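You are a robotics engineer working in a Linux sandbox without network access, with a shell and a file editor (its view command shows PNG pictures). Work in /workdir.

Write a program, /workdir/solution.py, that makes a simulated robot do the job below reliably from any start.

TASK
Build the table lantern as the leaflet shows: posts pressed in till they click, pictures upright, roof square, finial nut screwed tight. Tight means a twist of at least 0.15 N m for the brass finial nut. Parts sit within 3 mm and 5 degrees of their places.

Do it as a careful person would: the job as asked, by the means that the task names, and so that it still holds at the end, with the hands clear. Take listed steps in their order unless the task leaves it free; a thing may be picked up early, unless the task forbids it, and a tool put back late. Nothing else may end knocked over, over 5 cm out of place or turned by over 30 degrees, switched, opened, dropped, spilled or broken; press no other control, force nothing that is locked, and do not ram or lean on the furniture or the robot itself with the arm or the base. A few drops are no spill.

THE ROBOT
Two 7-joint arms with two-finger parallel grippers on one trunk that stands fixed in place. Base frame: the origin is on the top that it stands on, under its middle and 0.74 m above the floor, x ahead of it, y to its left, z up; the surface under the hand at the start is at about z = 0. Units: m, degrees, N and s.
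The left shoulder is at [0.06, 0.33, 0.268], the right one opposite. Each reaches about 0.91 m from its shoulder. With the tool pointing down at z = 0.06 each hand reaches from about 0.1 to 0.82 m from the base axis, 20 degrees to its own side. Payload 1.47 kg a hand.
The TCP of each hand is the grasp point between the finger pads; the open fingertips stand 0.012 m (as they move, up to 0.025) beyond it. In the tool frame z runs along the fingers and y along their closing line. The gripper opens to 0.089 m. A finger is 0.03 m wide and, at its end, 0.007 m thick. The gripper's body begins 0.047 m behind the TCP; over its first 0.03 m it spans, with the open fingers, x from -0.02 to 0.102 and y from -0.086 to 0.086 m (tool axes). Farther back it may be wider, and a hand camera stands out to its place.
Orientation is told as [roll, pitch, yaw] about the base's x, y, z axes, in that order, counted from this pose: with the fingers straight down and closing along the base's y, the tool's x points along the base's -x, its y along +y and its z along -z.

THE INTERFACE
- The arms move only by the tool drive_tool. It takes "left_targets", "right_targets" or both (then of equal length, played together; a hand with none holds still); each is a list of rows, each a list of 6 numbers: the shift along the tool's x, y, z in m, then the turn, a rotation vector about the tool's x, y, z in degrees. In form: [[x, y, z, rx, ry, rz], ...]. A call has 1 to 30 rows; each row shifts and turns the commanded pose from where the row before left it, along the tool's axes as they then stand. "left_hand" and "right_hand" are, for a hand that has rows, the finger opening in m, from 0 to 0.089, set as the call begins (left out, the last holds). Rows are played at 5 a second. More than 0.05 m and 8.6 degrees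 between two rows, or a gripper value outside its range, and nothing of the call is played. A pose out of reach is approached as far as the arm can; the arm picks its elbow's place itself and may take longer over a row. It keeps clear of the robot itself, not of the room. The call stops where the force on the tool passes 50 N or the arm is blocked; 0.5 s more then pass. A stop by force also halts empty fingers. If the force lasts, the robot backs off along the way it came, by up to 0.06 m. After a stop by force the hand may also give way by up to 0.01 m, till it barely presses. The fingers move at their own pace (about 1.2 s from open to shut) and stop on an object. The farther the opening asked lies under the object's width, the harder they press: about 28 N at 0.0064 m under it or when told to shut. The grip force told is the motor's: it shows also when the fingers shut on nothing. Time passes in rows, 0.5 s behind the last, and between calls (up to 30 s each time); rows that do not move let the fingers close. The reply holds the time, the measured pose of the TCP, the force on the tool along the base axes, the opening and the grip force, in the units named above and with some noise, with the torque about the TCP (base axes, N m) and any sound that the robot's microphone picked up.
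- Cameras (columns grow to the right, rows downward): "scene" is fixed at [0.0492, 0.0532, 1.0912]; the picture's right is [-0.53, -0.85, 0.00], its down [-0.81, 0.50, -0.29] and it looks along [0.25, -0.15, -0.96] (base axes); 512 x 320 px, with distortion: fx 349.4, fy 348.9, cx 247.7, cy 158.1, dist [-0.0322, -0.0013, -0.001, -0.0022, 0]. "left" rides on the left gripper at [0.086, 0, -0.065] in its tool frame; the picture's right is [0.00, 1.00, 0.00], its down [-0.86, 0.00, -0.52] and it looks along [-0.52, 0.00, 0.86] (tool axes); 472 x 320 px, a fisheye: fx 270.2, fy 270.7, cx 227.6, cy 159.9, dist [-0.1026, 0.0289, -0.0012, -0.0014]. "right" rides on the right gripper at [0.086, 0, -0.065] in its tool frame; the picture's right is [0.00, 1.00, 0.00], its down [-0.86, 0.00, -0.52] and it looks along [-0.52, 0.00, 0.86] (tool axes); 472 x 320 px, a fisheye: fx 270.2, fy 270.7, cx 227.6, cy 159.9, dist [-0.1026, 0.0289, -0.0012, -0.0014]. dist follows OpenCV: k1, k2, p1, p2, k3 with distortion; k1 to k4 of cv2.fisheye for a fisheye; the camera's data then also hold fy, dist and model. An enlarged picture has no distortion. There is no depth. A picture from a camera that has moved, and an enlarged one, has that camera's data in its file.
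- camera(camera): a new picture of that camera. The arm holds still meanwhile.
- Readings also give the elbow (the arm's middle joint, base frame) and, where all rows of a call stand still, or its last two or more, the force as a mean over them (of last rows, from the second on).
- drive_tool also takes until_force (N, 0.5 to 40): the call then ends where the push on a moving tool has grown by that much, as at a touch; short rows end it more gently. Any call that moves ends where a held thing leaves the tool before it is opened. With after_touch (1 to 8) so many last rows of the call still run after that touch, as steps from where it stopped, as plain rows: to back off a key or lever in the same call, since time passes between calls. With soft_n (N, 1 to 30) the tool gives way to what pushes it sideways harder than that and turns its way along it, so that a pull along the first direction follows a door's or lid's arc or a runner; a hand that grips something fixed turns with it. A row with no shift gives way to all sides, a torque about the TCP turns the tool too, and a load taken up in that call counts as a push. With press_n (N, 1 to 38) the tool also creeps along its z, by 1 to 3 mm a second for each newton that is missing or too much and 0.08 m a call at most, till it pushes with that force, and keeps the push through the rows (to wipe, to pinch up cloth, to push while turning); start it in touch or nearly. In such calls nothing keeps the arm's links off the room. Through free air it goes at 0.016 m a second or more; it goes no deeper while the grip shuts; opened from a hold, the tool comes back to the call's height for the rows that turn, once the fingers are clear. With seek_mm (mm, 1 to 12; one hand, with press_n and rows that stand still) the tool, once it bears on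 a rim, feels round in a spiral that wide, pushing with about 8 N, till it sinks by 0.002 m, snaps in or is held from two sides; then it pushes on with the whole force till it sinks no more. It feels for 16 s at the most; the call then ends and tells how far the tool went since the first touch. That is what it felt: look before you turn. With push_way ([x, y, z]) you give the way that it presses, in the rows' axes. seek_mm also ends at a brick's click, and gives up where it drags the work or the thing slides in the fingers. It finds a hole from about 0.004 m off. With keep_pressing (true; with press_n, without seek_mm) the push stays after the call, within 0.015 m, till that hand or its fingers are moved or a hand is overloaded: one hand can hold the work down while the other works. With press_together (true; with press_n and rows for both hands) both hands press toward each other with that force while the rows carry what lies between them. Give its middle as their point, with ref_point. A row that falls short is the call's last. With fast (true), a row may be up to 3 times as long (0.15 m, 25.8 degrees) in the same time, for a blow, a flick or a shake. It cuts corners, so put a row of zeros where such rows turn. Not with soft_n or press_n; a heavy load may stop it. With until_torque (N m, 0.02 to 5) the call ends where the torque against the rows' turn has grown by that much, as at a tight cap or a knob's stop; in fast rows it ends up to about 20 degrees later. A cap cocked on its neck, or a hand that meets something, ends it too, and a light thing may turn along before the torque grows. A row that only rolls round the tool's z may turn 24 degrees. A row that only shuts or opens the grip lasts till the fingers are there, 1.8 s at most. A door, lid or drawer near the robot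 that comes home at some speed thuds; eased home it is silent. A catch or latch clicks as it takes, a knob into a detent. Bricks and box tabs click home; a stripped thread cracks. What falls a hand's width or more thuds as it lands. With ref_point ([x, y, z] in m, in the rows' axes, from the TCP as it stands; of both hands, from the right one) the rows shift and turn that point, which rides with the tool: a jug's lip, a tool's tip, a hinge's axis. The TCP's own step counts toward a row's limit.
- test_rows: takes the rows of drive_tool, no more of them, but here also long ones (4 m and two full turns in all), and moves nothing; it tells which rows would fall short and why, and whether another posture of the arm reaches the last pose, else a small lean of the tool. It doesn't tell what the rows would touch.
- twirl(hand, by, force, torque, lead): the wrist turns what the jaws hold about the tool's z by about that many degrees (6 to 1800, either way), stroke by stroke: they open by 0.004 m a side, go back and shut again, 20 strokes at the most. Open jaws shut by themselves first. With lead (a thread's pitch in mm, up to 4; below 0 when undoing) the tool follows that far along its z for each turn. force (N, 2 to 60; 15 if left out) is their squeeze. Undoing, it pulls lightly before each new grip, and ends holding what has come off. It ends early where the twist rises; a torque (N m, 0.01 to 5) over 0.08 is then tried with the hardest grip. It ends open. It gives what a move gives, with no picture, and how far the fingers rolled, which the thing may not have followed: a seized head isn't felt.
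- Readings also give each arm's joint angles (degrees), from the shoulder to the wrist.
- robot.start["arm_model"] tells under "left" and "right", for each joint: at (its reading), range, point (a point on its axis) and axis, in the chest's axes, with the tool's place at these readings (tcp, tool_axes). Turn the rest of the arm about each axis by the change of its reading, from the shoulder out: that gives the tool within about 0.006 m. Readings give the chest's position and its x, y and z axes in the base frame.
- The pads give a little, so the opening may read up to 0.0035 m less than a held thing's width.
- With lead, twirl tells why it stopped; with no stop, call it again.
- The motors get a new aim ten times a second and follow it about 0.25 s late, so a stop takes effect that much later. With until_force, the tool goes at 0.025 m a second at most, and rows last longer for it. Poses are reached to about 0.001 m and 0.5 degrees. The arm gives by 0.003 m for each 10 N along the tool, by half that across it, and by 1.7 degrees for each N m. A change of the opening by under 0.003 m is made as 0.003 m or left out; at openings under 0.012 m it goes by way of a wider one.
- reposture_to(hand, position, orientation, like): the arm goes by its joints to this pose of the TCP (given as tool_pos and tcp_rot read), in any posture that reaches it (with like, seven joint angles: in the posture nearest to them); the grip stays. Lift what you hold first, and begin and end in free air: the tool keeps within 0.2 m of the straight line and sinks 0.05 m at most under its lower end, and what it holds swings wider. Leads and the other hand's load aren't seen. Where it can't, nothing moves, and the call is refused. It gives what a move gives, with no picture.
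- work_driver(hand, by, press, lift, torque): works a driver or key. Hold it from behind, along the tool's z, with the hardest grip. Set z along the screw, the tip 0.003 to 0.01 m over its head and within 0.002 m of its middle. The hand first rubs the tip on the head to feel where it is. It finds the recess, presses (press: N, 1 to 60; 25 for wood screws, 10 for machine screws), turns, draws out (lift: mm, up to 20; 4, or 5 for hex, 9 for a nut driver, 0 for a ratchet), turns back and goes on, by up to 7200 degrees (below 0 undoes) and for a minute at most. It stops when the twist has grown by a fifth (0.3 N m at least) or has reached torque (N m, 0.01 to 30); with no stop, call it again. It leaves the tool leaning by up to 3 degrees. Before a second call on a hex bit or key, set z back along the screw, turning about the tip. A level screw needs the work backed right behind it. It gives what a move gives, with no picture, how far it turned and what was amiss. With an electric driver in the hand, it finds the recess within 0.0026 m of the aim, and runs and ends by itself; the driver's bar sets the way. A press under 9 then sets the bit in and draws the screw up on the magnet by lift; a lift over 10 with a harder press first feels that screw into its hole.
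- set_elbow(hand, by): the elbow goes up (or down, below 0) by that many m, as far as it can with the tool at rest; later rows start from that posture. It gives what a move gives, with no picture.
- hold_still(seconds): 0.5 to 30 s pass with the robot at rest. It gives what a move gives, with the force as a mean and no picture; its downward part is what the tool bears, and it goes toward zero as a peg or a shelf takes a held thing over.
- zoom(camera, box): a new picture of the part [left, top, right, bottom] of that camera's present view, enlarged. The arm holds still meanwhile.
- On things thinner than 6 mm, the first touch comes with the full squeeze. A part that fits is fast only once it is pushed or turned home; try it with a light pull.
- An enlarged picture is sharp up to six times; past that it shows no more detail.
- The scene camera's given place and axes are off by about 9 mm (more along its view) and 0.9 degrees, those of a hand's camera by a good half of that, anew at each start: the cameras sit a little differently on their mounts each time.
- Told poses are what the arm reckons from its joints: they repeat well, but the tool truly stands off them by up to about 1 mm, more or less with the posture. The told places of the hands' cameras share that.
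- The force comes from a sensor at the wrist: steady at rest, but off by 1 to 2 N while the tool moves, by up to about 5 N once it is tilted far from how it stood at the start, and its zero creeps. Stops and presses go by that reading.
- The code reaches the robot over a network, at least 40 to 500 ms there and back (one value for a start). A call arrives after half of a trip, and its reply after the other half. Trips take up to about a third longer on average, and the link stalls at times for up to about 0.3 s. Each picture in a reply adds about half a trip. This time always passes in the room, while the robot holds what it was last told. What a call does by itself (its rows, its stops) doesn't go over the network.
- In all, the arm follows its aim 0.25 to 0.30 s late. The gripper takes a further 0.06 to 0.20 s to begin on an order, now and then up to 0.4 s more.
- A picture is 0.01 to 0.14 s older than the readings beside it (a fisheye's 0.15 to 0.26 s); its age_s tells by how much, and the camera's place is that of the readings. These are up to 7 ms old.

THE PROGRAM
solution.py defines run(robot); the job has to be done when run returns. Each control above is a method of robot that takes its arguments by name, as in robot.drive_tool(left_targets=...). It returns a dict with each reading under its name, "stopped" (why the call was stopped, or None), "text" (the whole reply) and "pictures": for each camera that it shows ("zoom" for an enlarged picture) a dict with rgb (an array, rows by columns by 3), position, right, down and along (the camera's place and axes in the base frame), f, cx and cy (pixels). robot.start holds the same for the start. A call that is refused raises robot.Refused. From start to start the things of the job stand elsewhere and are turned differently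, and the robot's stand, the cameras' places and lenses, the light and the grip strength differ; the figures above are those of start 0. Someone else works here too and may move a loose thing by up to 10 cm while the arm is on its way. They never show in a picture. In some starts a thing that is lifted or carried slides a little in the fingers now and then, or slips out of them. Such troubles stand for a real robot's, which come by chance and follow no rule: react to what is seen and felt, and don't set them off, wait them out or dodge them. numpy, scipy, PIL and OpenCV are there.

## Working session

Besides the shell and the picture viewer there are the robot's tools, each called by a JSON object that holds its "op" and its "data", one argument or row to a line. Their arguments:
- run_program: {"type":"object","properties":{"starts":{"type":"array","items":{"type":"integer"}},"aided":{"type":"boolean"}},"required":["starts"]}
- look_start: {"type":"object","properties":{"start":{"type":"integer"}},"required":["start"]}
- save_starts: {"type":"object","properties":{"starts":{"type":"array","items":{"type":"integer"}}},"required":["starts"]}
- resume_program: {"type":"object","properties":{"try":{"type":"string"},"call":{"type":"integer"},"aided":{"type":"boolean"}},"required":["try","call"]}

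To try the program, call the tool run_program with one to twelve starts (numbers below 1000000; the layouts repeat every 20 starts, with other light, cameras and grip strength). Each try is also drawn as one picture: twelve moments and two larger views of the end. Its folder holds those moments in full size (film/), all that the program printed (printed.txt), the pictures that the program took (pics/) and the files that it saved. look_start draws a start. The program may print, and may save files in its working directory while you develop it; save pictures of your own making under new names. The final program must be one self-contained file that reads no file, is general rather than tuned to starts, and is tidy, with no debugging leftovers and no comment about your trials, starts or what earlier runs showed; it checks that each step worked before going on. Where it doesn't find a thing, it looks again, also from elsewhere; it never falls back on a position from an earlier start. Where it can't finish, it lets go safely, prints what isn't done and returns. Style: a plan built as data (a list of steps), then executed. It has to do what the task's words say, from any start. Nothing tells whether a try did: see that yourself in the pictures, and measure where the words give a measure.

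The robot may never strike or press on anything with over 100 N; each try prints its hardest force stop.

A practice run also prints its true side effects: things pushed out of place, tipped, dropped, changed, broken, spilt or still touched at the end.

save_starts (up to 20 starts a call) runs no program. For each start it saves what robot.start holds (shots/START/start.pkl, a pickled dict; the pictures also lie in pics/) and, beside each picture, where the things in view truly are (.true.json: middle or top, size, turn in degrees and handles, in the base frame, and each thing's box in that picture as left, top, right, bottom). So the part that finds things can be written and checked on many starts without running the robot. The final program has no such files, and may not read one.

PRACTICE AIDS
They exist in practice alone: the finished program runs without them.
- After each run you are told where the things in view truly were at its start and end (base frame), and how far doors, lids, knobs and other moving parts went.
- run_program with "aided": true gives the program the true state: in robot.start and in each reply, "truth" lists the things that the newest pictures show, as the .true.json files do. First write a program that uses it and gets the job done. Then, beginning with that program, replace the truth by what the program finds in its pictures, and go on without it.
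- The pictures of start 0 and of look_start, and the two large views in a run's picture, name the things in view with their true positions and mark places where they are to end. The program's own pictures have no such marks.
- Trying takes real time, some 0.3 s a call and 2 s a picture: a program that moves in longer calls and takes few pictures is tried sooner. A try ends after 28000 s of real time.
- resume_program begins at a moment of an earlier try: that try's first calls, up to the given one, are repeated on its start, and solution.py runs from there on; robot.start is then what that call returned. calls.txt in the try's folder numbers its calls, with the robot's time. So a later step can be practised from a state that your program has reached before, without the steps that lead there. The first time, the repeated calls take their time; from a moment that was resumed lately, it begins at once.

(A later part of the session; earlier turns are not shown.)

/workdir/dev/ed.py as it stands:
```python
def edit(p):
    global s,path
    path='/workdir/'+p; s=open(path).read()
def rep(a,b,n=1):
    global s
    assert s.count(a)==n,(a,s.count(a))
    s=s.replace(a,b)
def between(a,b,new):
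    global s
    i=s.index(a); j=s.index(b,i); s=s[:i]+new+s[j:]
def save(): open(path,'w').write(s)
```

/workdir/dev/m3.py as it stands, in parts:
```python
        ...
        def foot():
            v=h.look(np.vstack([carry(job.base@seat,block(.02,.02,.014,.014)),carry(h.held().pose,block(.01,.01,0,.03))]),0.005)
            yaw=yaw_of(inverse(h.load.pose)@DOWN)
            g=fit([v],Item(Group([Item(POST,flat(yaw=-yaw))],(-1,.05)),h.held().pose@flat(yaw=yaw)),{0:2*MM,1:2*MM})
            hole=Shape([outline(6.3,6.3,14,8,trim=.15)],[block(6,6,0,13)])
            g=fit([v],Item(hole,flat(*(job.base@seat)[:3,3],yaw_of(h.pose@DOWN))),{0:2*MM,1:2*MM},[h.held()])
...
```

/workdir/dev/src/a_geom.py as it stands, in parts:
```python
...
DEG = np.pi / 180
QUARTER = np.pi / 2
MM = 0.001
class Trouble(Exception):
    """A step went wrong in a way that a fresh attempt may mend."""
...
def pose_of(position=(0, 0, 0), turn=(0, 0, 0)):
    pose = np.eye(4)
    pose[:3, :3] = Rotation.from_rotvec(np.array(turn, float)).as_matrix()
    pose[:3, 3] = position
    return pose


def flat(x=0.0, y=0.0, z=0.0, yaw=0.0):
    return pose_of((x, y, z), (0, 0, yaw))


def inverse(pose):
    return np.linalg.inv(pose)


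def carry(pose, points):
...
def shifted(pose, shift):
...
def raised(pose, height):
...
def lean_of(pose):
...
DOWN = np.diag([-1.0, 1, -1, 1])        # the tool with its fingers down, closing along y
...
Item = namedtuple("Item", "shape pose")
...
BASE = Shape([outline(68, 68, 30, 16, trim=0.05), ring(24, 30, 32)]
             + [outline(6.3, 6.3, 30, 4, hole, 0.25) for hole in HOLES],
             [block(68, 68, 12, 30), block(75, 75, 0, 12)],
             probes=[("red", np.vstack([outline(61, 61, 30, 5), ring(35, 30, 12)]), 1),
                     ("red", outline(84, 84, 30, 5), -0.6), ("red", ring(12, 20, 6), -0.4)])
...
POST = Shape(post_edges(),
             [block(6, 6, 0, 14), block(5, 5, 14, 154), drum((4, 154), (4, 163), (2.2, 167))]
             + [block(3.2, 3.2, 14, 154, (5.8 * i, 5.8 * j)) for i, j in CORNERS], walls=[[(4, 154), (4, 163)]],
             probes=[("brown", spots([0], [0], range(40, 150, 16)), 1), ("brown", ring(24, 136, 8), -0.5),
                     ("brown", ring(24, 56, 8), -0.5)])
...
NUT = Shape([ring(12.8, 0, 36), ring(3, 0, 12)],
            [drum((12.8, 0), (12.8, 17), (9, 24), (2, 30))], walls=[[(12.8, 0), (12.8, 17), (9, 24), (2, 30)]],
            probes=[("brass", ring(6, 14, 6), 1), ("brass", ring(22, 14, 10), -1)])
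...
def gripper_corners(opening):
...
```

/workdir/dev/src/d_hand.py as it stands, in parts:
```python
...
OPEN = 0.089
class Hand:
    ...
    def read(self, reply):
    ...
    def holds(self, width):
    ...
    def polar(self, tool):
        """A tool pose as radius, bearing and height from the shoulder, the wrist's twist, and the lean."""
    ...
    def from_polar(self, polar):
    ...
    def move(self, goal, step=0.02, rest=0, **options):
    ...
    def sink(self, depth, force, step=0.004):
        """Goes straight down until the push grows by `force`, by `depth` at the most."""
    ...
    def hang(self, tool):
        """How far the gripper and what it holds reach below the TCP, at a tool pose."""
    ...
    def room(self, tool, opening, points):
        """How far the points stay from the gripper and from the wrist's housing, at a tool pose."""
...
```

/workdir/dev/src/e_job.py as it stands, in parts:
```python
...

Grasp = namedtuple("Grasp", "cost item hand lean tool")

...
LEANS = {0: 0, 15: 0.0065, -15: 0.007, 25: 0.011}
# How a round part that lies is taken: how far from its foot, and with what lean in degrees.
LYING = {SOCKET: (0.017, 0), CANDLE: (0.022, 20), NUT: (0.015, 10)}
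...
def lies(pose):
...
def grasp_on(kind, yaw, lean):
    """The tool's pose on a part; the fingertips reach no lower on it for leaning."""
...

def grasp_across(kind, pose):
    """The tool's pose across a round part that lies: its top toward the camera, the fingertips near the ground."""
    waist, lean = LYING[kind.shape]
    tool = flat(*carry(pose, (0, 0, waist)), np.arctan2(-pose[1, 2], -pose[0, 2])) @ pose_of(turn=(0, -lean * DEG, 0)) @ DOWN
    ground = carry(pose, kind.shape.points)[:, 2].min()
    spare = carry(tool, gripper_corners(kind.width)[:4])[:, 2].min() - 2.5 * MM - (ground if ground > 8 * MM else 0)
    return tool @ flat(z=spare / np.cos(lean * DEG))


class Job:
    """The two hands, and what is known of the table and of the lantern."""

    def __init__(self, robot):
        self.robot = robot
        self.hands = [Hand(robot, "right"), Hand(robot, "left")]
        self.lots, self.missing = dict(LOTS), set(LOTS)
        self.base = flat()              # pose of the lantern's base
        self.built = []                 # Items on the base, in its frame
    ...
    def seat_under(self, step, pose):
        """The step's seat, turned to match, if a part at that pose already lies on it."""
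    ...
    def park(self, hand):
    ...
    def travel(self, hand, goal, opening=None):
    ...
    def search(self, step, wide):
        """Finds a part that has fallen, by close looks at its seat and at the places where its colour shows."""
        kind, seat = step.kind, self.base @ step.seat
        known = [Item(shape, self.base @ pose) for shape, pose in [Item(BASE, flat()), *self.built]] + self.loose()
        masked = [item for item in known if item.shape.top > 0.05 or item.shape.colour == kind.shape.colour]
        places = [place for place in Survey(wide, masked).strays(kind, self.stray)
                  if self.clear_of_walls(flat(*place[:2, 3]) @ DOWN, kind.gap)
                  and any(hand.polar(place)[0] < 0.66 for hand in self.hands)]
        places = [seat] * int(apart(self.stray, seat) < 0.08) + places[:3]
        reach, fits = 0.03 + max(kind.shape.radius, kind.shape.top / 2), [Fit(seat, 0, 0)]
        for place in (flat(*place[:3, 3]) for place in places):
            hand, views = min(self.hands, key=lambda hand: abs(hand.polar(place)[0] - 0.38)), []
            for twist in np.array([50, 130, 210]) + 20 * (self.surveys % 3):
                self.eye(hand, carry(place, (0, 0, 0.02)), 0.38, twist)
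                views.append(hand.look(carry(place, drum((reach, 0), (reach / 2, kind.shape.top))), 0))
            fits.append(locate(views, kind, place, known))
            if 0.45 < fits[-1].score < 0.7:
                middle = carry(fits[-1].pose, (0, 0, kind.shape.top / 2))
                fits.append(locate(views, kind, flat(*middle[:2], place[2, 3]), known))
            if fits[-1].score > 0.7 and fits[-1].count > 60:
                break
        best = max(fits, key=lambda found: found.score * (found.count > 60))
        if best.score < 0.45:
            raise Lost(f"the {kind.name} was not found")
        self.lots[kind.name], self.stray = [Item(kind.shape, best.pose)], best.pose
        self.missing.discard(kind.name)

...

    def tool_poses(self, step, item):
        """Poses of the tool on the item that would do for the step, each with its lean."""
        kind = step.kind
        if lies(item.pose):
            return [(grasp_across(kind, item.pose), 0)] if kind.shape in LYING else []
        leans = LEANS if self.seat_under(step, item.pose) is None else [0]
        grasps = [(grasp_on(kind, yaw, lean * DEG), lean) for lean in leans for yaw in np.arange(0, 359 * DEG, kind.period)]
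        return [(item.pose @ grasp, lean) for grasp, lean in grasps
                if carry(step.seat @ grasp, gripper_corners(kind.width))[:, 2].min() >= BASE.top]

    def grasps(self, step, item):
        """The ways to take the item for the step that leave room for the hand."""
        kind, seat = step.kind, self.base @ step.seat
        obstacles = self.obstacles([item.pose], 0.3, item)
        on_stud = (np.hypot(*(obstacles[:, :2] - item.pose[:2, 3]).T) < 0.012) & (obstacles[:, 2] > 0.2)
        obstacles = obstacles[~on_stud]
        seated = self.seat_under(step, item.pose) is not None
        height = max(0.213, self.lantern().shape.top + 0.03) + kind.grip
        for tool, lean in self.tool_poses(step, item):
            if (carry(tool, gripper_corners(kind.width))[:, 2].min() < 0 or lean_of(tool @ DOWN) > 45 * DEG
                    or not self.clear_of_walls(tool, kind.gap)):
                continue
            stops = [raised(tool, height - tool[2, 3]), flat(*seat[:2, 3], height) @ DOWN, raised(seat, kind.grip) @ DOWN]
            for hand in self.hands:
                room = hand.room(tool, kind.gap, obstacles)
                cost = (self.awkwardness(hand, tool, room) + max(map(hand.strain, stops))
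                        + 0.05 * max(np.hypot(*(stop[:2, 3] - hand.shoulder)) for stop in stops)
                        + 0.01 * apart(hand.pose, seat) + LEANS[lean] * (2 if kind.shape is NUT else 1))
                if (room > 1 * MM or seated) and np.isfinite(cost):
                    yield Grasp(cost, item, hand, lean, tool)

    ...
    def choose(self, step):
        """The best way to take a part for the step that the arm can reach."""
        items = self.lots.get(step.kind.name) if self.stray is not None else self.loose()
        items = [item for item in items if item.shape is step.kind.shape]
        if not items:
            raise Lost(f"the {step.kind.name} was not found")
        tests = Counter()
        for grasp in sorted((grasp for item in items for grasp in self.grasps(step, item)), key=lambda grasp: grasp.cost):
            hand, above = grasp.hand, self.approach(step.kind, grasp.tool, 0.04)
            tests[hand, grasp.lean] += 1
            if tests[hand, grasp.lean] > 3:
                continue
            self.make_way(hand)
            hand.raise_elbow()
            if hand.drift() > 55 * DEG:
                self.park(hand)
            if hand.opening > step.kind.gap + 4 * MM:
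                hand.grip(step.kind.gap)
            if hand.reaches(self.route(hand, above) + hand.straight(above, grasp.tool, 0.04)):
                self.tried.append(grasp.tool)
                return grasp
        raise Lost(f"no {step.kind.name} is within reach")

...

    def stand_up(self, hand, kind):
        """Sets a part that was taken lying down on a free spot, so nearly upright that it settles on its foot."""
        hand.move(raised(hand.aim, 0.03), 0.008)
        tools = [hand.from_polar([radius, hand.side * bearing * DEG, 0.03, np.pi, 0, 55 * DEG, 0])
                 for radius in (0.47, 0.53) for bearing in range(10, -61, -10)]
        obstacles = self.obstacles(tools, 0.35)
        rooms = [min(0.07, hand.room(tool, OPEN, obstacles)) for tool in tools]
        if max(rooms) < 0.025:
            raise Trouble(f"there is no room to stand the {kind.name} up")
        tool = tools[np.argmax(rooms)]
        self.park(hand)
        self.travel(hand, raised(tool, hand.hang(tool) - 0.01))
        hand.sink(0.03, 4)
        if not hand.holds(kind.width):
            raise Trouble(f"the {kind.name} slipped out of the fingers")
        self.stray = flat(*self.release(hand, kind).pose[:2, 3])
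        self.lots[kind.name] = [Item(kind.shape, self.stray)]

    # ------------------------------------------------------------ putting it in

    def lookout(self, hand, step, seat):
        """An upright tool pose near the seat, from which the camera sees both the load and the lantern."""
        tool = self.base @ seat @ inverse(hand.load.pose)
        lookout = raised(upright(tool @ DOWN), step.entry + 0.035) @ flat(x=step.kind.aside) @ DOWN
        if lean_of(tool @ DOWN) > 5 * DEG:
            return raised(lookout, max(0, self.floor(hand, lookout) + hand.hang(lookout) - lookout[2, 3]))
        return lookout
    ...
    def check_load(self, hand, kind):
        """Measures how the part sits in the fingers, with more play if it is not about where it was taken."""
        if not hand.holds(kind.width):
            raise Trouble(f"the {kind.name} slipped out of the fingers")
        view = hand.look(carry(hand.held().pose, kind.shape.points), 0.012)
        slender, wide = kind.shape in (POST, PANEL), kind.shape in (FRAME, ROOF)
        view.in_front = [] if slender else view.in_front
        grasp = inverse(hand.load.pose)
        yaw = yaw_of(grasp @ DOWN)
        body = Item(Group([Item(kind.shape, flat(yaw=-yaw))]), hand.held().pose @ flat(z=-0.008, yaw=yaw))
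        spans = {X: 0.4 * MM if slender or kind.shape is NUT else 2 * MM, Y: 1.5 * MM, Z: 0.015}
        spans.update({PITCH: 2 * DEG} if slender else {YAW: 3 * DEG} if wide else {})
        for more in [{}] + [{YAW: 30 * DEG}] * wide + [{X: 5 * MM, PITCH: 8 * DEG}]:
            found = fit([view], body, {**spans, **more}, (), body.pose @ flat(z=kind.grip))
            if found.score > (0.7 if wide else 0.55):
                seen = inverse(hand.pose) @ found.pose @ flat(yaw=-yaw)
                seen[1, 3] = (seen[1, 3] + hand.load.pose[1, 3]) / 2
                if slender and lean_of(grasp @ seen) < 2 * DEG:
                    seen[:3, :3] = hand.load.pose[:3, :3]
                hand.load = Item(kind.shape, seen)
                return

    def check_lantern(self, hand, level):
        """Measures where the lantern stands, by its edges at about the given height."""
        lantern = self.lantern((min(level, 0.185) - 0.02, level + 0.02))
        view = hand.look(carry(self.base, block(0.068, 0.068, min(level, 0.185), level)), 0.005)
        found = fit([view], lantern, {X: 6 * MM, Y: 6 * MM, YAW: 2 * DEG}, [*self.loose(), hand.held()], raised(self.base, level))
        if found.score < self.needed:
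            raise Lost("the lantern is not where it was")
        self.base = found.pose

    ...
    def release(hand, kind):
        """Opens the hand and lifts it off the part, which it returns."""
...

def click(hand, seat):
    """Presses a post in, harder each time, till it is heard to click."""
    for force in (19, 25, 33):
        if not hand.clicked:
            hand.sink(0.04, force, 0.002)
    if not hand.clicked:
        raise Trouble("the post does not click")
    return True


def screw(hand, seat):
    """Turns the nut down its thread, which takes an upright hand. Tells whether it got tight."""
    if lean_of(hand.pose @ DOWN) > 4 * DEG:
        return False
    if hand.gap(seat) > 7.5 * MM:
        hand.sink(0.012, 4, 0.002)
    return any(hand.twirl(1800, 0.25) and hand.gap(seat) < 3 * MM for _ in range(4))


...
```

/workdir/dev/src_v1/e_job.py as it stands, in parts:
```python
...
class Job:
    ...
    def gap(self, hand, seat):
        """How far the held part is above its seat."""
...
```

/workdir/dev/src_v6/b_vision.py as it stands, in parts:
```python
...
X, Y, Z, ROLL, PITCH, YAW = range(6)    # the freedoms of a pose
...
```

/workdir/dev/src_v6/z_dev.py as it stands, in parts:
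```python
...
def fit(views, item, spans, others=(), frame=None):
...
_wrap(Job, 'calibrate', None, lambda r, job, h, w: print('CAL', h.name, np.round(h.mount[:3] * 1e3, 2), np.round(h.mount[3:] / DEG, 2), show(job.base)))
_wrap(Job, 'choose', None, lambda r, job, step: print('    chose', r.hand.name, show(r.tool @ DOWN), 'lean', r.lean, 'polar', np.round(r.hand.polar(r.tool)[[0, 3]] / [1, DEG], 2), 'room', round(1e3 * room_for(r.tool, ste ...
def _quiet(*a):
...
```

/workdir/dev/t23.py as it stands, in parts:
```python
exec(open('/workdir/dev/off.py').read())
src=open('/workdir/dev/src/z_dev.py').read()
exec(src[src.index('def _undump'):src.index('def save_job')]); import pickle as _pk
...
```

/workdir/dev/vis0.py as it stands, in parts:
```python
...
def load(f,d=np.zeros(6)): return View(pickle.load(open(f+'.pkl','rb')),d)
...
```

```bash
cd /workdir && python3 - <<'E'
exec(open('/workdir/dev/ed.py').read())
edit('dev/src/e_job.py')
rep('"cost item hand lean tool"','"cost item hand penalty tool"')
rep('''# How a round part that lies is taken: how far from its foot, and with what lean in degrees.''','''# How a round part that lies is taken to stand it up: how far from its foot, and with what lean in degrees.''')
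between('def grasp_across','class Job','''def grasp_across(kind, pose, lean, turn):
    """The tool's pose across a round part that lies; unless turned, with the part's top toward the camera."""
    yaw = np.arctan2(-pose[1, 2], -pose[0, 2]) + turn
    tool = flat(*carry(pose, (0, 0, LYING[kind.shape][0])), yaw) @ pose_of(turn=(0, -lean, 0)) @ DOWN
    ground = carry(pose, kind.shape.points)[:, 2].min()
    spare = carry(tool, gripper_corners(kind.width)[:4])[:, 2].min() - 2.5 * MM - (ground if ground > 8 * MM else 0)
    return tool @ flat(z=spare / np.cos(lean))


''')
rep('''                  and any(hand.polar(place)[0] < 0.66 for hand in self.hands)]''','''                  and 0.12 < min(hand.polar(place)[0] for hand in self.hands) < 0.66]''')
between('    def tool_poses','    def grasps','''    def tool_poses(self, step, item):
        """Poses of the tool on the item that would do for the step, each with a penalty."""
        kind = step.kind
        if lies(item.pose):
            if kind.shape not in LYING:
                return []
            ways = [(LYING[kind.shape][1], 0, 0), (0, np.pi, 0.02), (15, np.pi, 0.025), (-15, np.pi, 0.03)]
            return [(grasp_across(kind, item.pose, lean * DEG, turn), penalty) for lean, turn, penalty in ways]
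        leans = LEANS if self.seat_under(step, item.pose) is None else [0]
        grasps = [(grasp_on(kind, yaw, lean * DEG), lean) for lean in leans for yaw in np.arange(0, 359 * DEG, kind.period)]
        return [(item.pose @ grasp, LEANS[lean] * (2 if kind.shape is NUT else 1)) for grasp, lean in grasps
                if carry(step.seat @ grasp, gripper_corners(kind.width))[:, 2].min() >= BASE.top]

''')
rep('for tool, lean in self.tool_poses','for tool, penalty in self.tool_poses')
rep("LEANS[lean] * (2 if kind.shape is NUT else 1))\n                if","penalty)\n                if")
rep('Grasp(cost, item, hand, lean, tool)','Grasp(cost, item, hand, penalty, tool)')
rep('grasp.lean','grasp.penalty',2)
between('    def stand_up','    # ------------------------------------------------------------ putting it in','''    def stand_up(self, hand, kind):
        """Sets a part that was taken lying down on a free spot, so nearly upright that it settles on its foot.

        If it is held the wrong way round for that, it is laid there, to be taken again.
        """
        hand.move(raised(hand.aim, 0.03), 0.008)
        rights = hand.load.pose[0, 2] > 0
        turn = [np.pi, 0, 55 * DEG, 0] if rights else [QUARTER, *hand.polar(hand.origin @ inverse(hand.load.pose))[4:]]
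        tools = [hand.from_polar([radius, hand.side * bearing * DEG, 0.03, *turn])
                 for radius in (0.47, 0.53) for bearing in range(10, -61, -10)]
        obstacles = self.obstacles(tools, 0.35)
        rooms = [min(0.08, hand.room(tool, OPEN, obstacles)) for tool in tools]
        if max(rooms) < 0.025:
            raise Trouble(f"there is no room to stand the {kind.name} up")
        tool = tools[np.argmax(rooms)]
        self.park(hand)
        self.travel(hand, raised(tool, hand.hang(tool) - 0.01))
        hand.sink(0.03, 4)
        if not hand.holds(kind.width):
            raise Trouble(f"the {kind.name} slipped out of the fingers")
        pose = self.release(hand, kind).pose
        self.stray = flat(*pose[:2, 3]) if rights else pose
        self.lots[kind.name] = [Item(kind.shape, self.stray)]

''')
between("        for more in [{}] + [{YAW","    def check_lantern",'''        frame = body.pose @ flat(z=kind.grip)
        found = fit([view], body, spans, (), frame)
        for more in [{YAW: 30 * DEG}] * wide + [{X: 5 * MM, PITCH: 8 * DEG}]:
            if found.score < 0.65:
                other = fit([view], body, {**spans, **more}, (), frame)
                found = other if other.score > found.score + 0.12 else found
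        if found.score > 0.45:
            seen = inverse(hand.pose) @ found.pose @ flat(yaw=-yaw)
            seen[1, 3] = (seen[1, 3] + hand.load.pose[1, 3]) / 2
            if slender and lean_of(grasp @ seen) < 2 * DEG:
                seen[:3, :3] = hand.load.pose[:3, :3]
            hand.load = Item(kind.shape, seen)

''')
between('def click(','def screw','''def click(hand, seat):
    """Presses a post in, harder each time and from straight above its hole, till it is heard to click."""
    height = hand.gap(seat)
    for force in (19, 19, 25, 33):
        if not hand.clicked:
            hand.sink(0.006 + force * 0.5 * MM, force, 0.002)
        if hand.clicked:
            return True
        hand.move(shifted(hand.aim, (*(seat - hand.aim)[:2, 3], 0)), 0.002, until_force=12)
    slide = inverse(hand.pose)[:3, :3] @ (0, 0, height - hand.gap(seat))
    hand.load = Item(POST, shifted(hand.load.pose, slide))
    raise Trouble("the post does not click")


''')
save()
edit('dev/src/z_dev.py')
rep("'lean', r.lean,","'pen', r.penalty,")
save()
E
grep -h -A1 "until_force=19" runs/02[247]_*/dev.txt | grep until | sed 's/.*until_force=\([0-9]*\).*J=[^ ]* /\1 /; s/(.*hand)//' | sort | uniq -c | sort -rn | head; grep -h "until_force=25" runs/02[0247]_*/dev.txt | cut -c1-100,180-300; python3 dev/t23.py 027_start41 027_start54 027_start57 027_start45 | grep "^0\|tool \[" | cut -c1-170
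```

```text
     13 19 heard: snap / stopped in row 6 : FORCE
     10 19 heard: snap / stopped in row 15 : FORCE
     10 19 heard: snap / stopped in row 13 : FORCE
      8 19 heard: snap / stopped in row 7 : FORCE
      8 19 heard: snap / stopped in row 14 : FORCE
      4 19 heard: snap / stopped in row 8 : FORCE
      3 19 heard: snap / stopped in row 16 : FORCE
      2 19 stopped in row 7 : FORCE
      2 19 stopped in row 6 : FORCE
      2 19 heard: snap / stopped in row 9 : FORCE
  #115 259s drive l21 until_force=25 p=[320.4,-43.9,137.0] r=[-0.3,0.1,37.4] F=[-2.9,4.9,3.3] T=[-0. row 11 (left hand): FORCE
  #232 510s drive l21 until_force=25 p=[290.7,-87.2,117.2] r=[0.0,2.5,50.3] F=[-0.7,-2.5,5.0] T=[0.2
  #136 251s drive l21 until_force=25 p=[272.9,-1.8,135.7] r=[-0.4,-0.2,5.8] F=[1.0,2.7,0.5] T=[-0.11 row 13 (left hand): FORCE
  #153 282s drive l21 until_force=25 p=[171.4,-11.4,135.9] r=[-0.2,-0.1,5.7] F=[-0.7,4.2,3.3] T=[-0.in row 11 (left hand): FORCE
  #118 227s drive l21 until_force=25 p=[208.8,-45.2,136.2] r=[-0.3,-0.6,-1.2] F=[1.6,0.5,0.0] T=[0.0in row 14 (left hand): FORCE
  #160 332s drive r21 until_force=25 p=[379.8,-195.2,136.3] r=[0.0,0.1,-93.1] F=[-0.4,-0.6,1.0] T=[0in row 14 (right hand): FORCE
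  #178 367s drive l21 until_force=25 p=[387.4,-96.1,136.8] r=[0.2,0.2,177.2] F=[1.4,1.2,0.8] T=[-0.0in row 15 (left hand): FORCE
  #216 525s drive l21 until_force=25 p=[207.8,-167.3,136.3] r=[-0.3,1.2,90.8] F=[-0.5,3.3,2.5] T=[-0 in row 17 (left hand): FORCE
  #225 397s drive r21 until_force=25 p=[297.8,-254.7,136.3] r=[-0.1,0.7,-164.7] F=[-1.2,-0.3,0.3] T=ight hand): FORCE
  #236 416s drive r21 until_force=25 p=[290.4,-259.3,149.3] r=[-0.2,0.0,104.7] F=[0.1,-0.5,0.3] T=[0t hand): FORCE
027_start41 r152 [471.9 18.1 17.4 | [4.000e-02 8.766e+01] yaw -173.45] tilt 88 axis [-0.99 -0.11  0.04] far 0.755734300627128
  tool [445.6 15.1 30.6 | [  0. -20.] yaw 6.52] low 0.0025 True [('right', 'r 0.52 tw 35 room 0 strain 0'), ('left', 'r 0.50 tw 46 room 0 strain 0')]
  tool [450.1 15.6 26.6 | [0. 0.] yaw -173.48] low 0.0025 True [('right', 'r 0.52 tw 215 room 7 strain 0'), ('left', 'r 0.50 tw 225 room 7 strain 0')]
  tool [453.2 15.9 29.9 | [  0. -15.] yaw -173.48] low 0.0025 True [('right', 'r 0.52 tw 215 room 10 strain 0'), ('left', 'r 0.50 tw 225 room 10 strain 0')]
  tool [447.0 15.2 29.9 | [-0. 15.] yaw -173.48] low 0.0025 True [('right', 'r 0.52 tw 215 room 0 strain 0'), ('left', 'r 0.50 tw 226 room 0 strain 0')]
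027_start54 r124 [477.1 204.3 18.7 | [ 0.26 90.15] yaw 16.26] tilt 90 axis [ 0.96  0.28 -0.  ] far 0.7540905173237802
  tool [502.4 211.6 30.6 | [  0. -20.] yaw -163.90] low 0.0025 True [('right', 'r 0.70 tw 215 room 0 strain 84'), ('left', 'r 0.46 tw 211 room 0 strain 0')]
  tool [498.3 210.4 26.6 | [0. 0.] yaw 16.10] low 0.0025 True [('right', 'r 0.70 tw 35 room 36 strain 10'), ('left', 'r 0.45 tw 31 room 36 strain 0')]
  tool [495.4 209.5 29.9 | [ -0. -15.] yaw 16.10] low 0.0025 True [('right', 'r 0.69 tw 35 room 13 strain 0'), ('left', 'r 0.45 tw 32 room 13 strain 0')]
  tool [501.2 211.2 29.9 | [ 0. 15.] yaw 16.10] low 0.0025 True [('right', 'r 0.70 tw 35 room 20 strain 66'), ('left', 'r 0.46 tw 31 room 20 strain 0')]
027_start57 r151 [32.5 75.1 19.9 | [ 0.39 88.61] yaw 69.91] tilt 89 axis [0.35 0.94 0.02] far 0.7340487920140979
  tool [41.4 99.2 30.6 | [ -0. -20.] yaw -110.34] low 0.0025 True [('right', 'r 0.43 tw 203 room 238 strain 58'), ('left', 'r 0.23 tw 344 room 238 strain 64')]
  tool [40.2 95.8 26.6 | [0. 0.] yaw 69.66] low 0.0025 True [('right', 'r 0.43 tw 23 room 213 strain 0'), ('left', 'r 0.24 tw 165 room 213 strain 0')]
  tool [39.3 93.4 29.9 | [ -0. -15.] yaw 69.66] low 0.0025 True [('right', 'r 0.42 tw 23 room 202 strain 0'), ('left', 'r 0.24 tw 165 room 202 strain 0')]
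  tool [41.0 98.1 29.9 | [ 0. 15.] yaw 69.66] low 0.0025 True [('right', 'r 0.43 tw 23 room 233 strain 38'), ('left', 'r 0.23 tw 164 room 233 strain 44')]
027_start45 r514 [634.1 95.8 9.1 | [-0.16 88.65] yaw 146.10] tilt 89 axis [-0.83  0.56  0.02] far 0.7497137109217166
  tool [618.6 106.1 30.0 | [ -0. -10.] yaw -33.79] low 0.0025 True [('right', 'r 0.71 tw 72 room 0 strain 11'), ('left', 'r 0.60 tw 348 room 0 strain 0')]
  tool [621.6 104.1 27.6 | [0. 0.] yaw 146.21] low 0.0025 True [('right', 'r 0.71 tw 251 room 0 strain 24'), ('left', 'r 0.61 tw 168 room 0 strain 0')]
  tool [626.4 100.9 30.8 | [ -0. -15.] yaw 146.21] low 0.0025 True [('right', 'r 0.71 tw 251 room 0 strain 49'), ('left', 'r 0.61 tw 168 room 0 strain 0')]
  tool [616.9 107.3 30.8 | [ 0. 15.] yaw 146.21] low 0.0025 True [('right', 'r 0.71 tw 252 room 0 strain 5'), ('left', 'r 0.60 tw 168 room 0 strain 0')]
```

```bash
cd /workdir && ls && wc -l dev/src/*
```

```text
dev
pics
runs
shots
solution.py
start0
v
  316 dev/src/a_geom.py
  200 dev/src/b_vision.py
  143 dev/src/c_find.py
  209 dev/src/d_hand.py
  622 dev/src/e_job.py
  113 dev/src/z_dev.py
 1603 total
```

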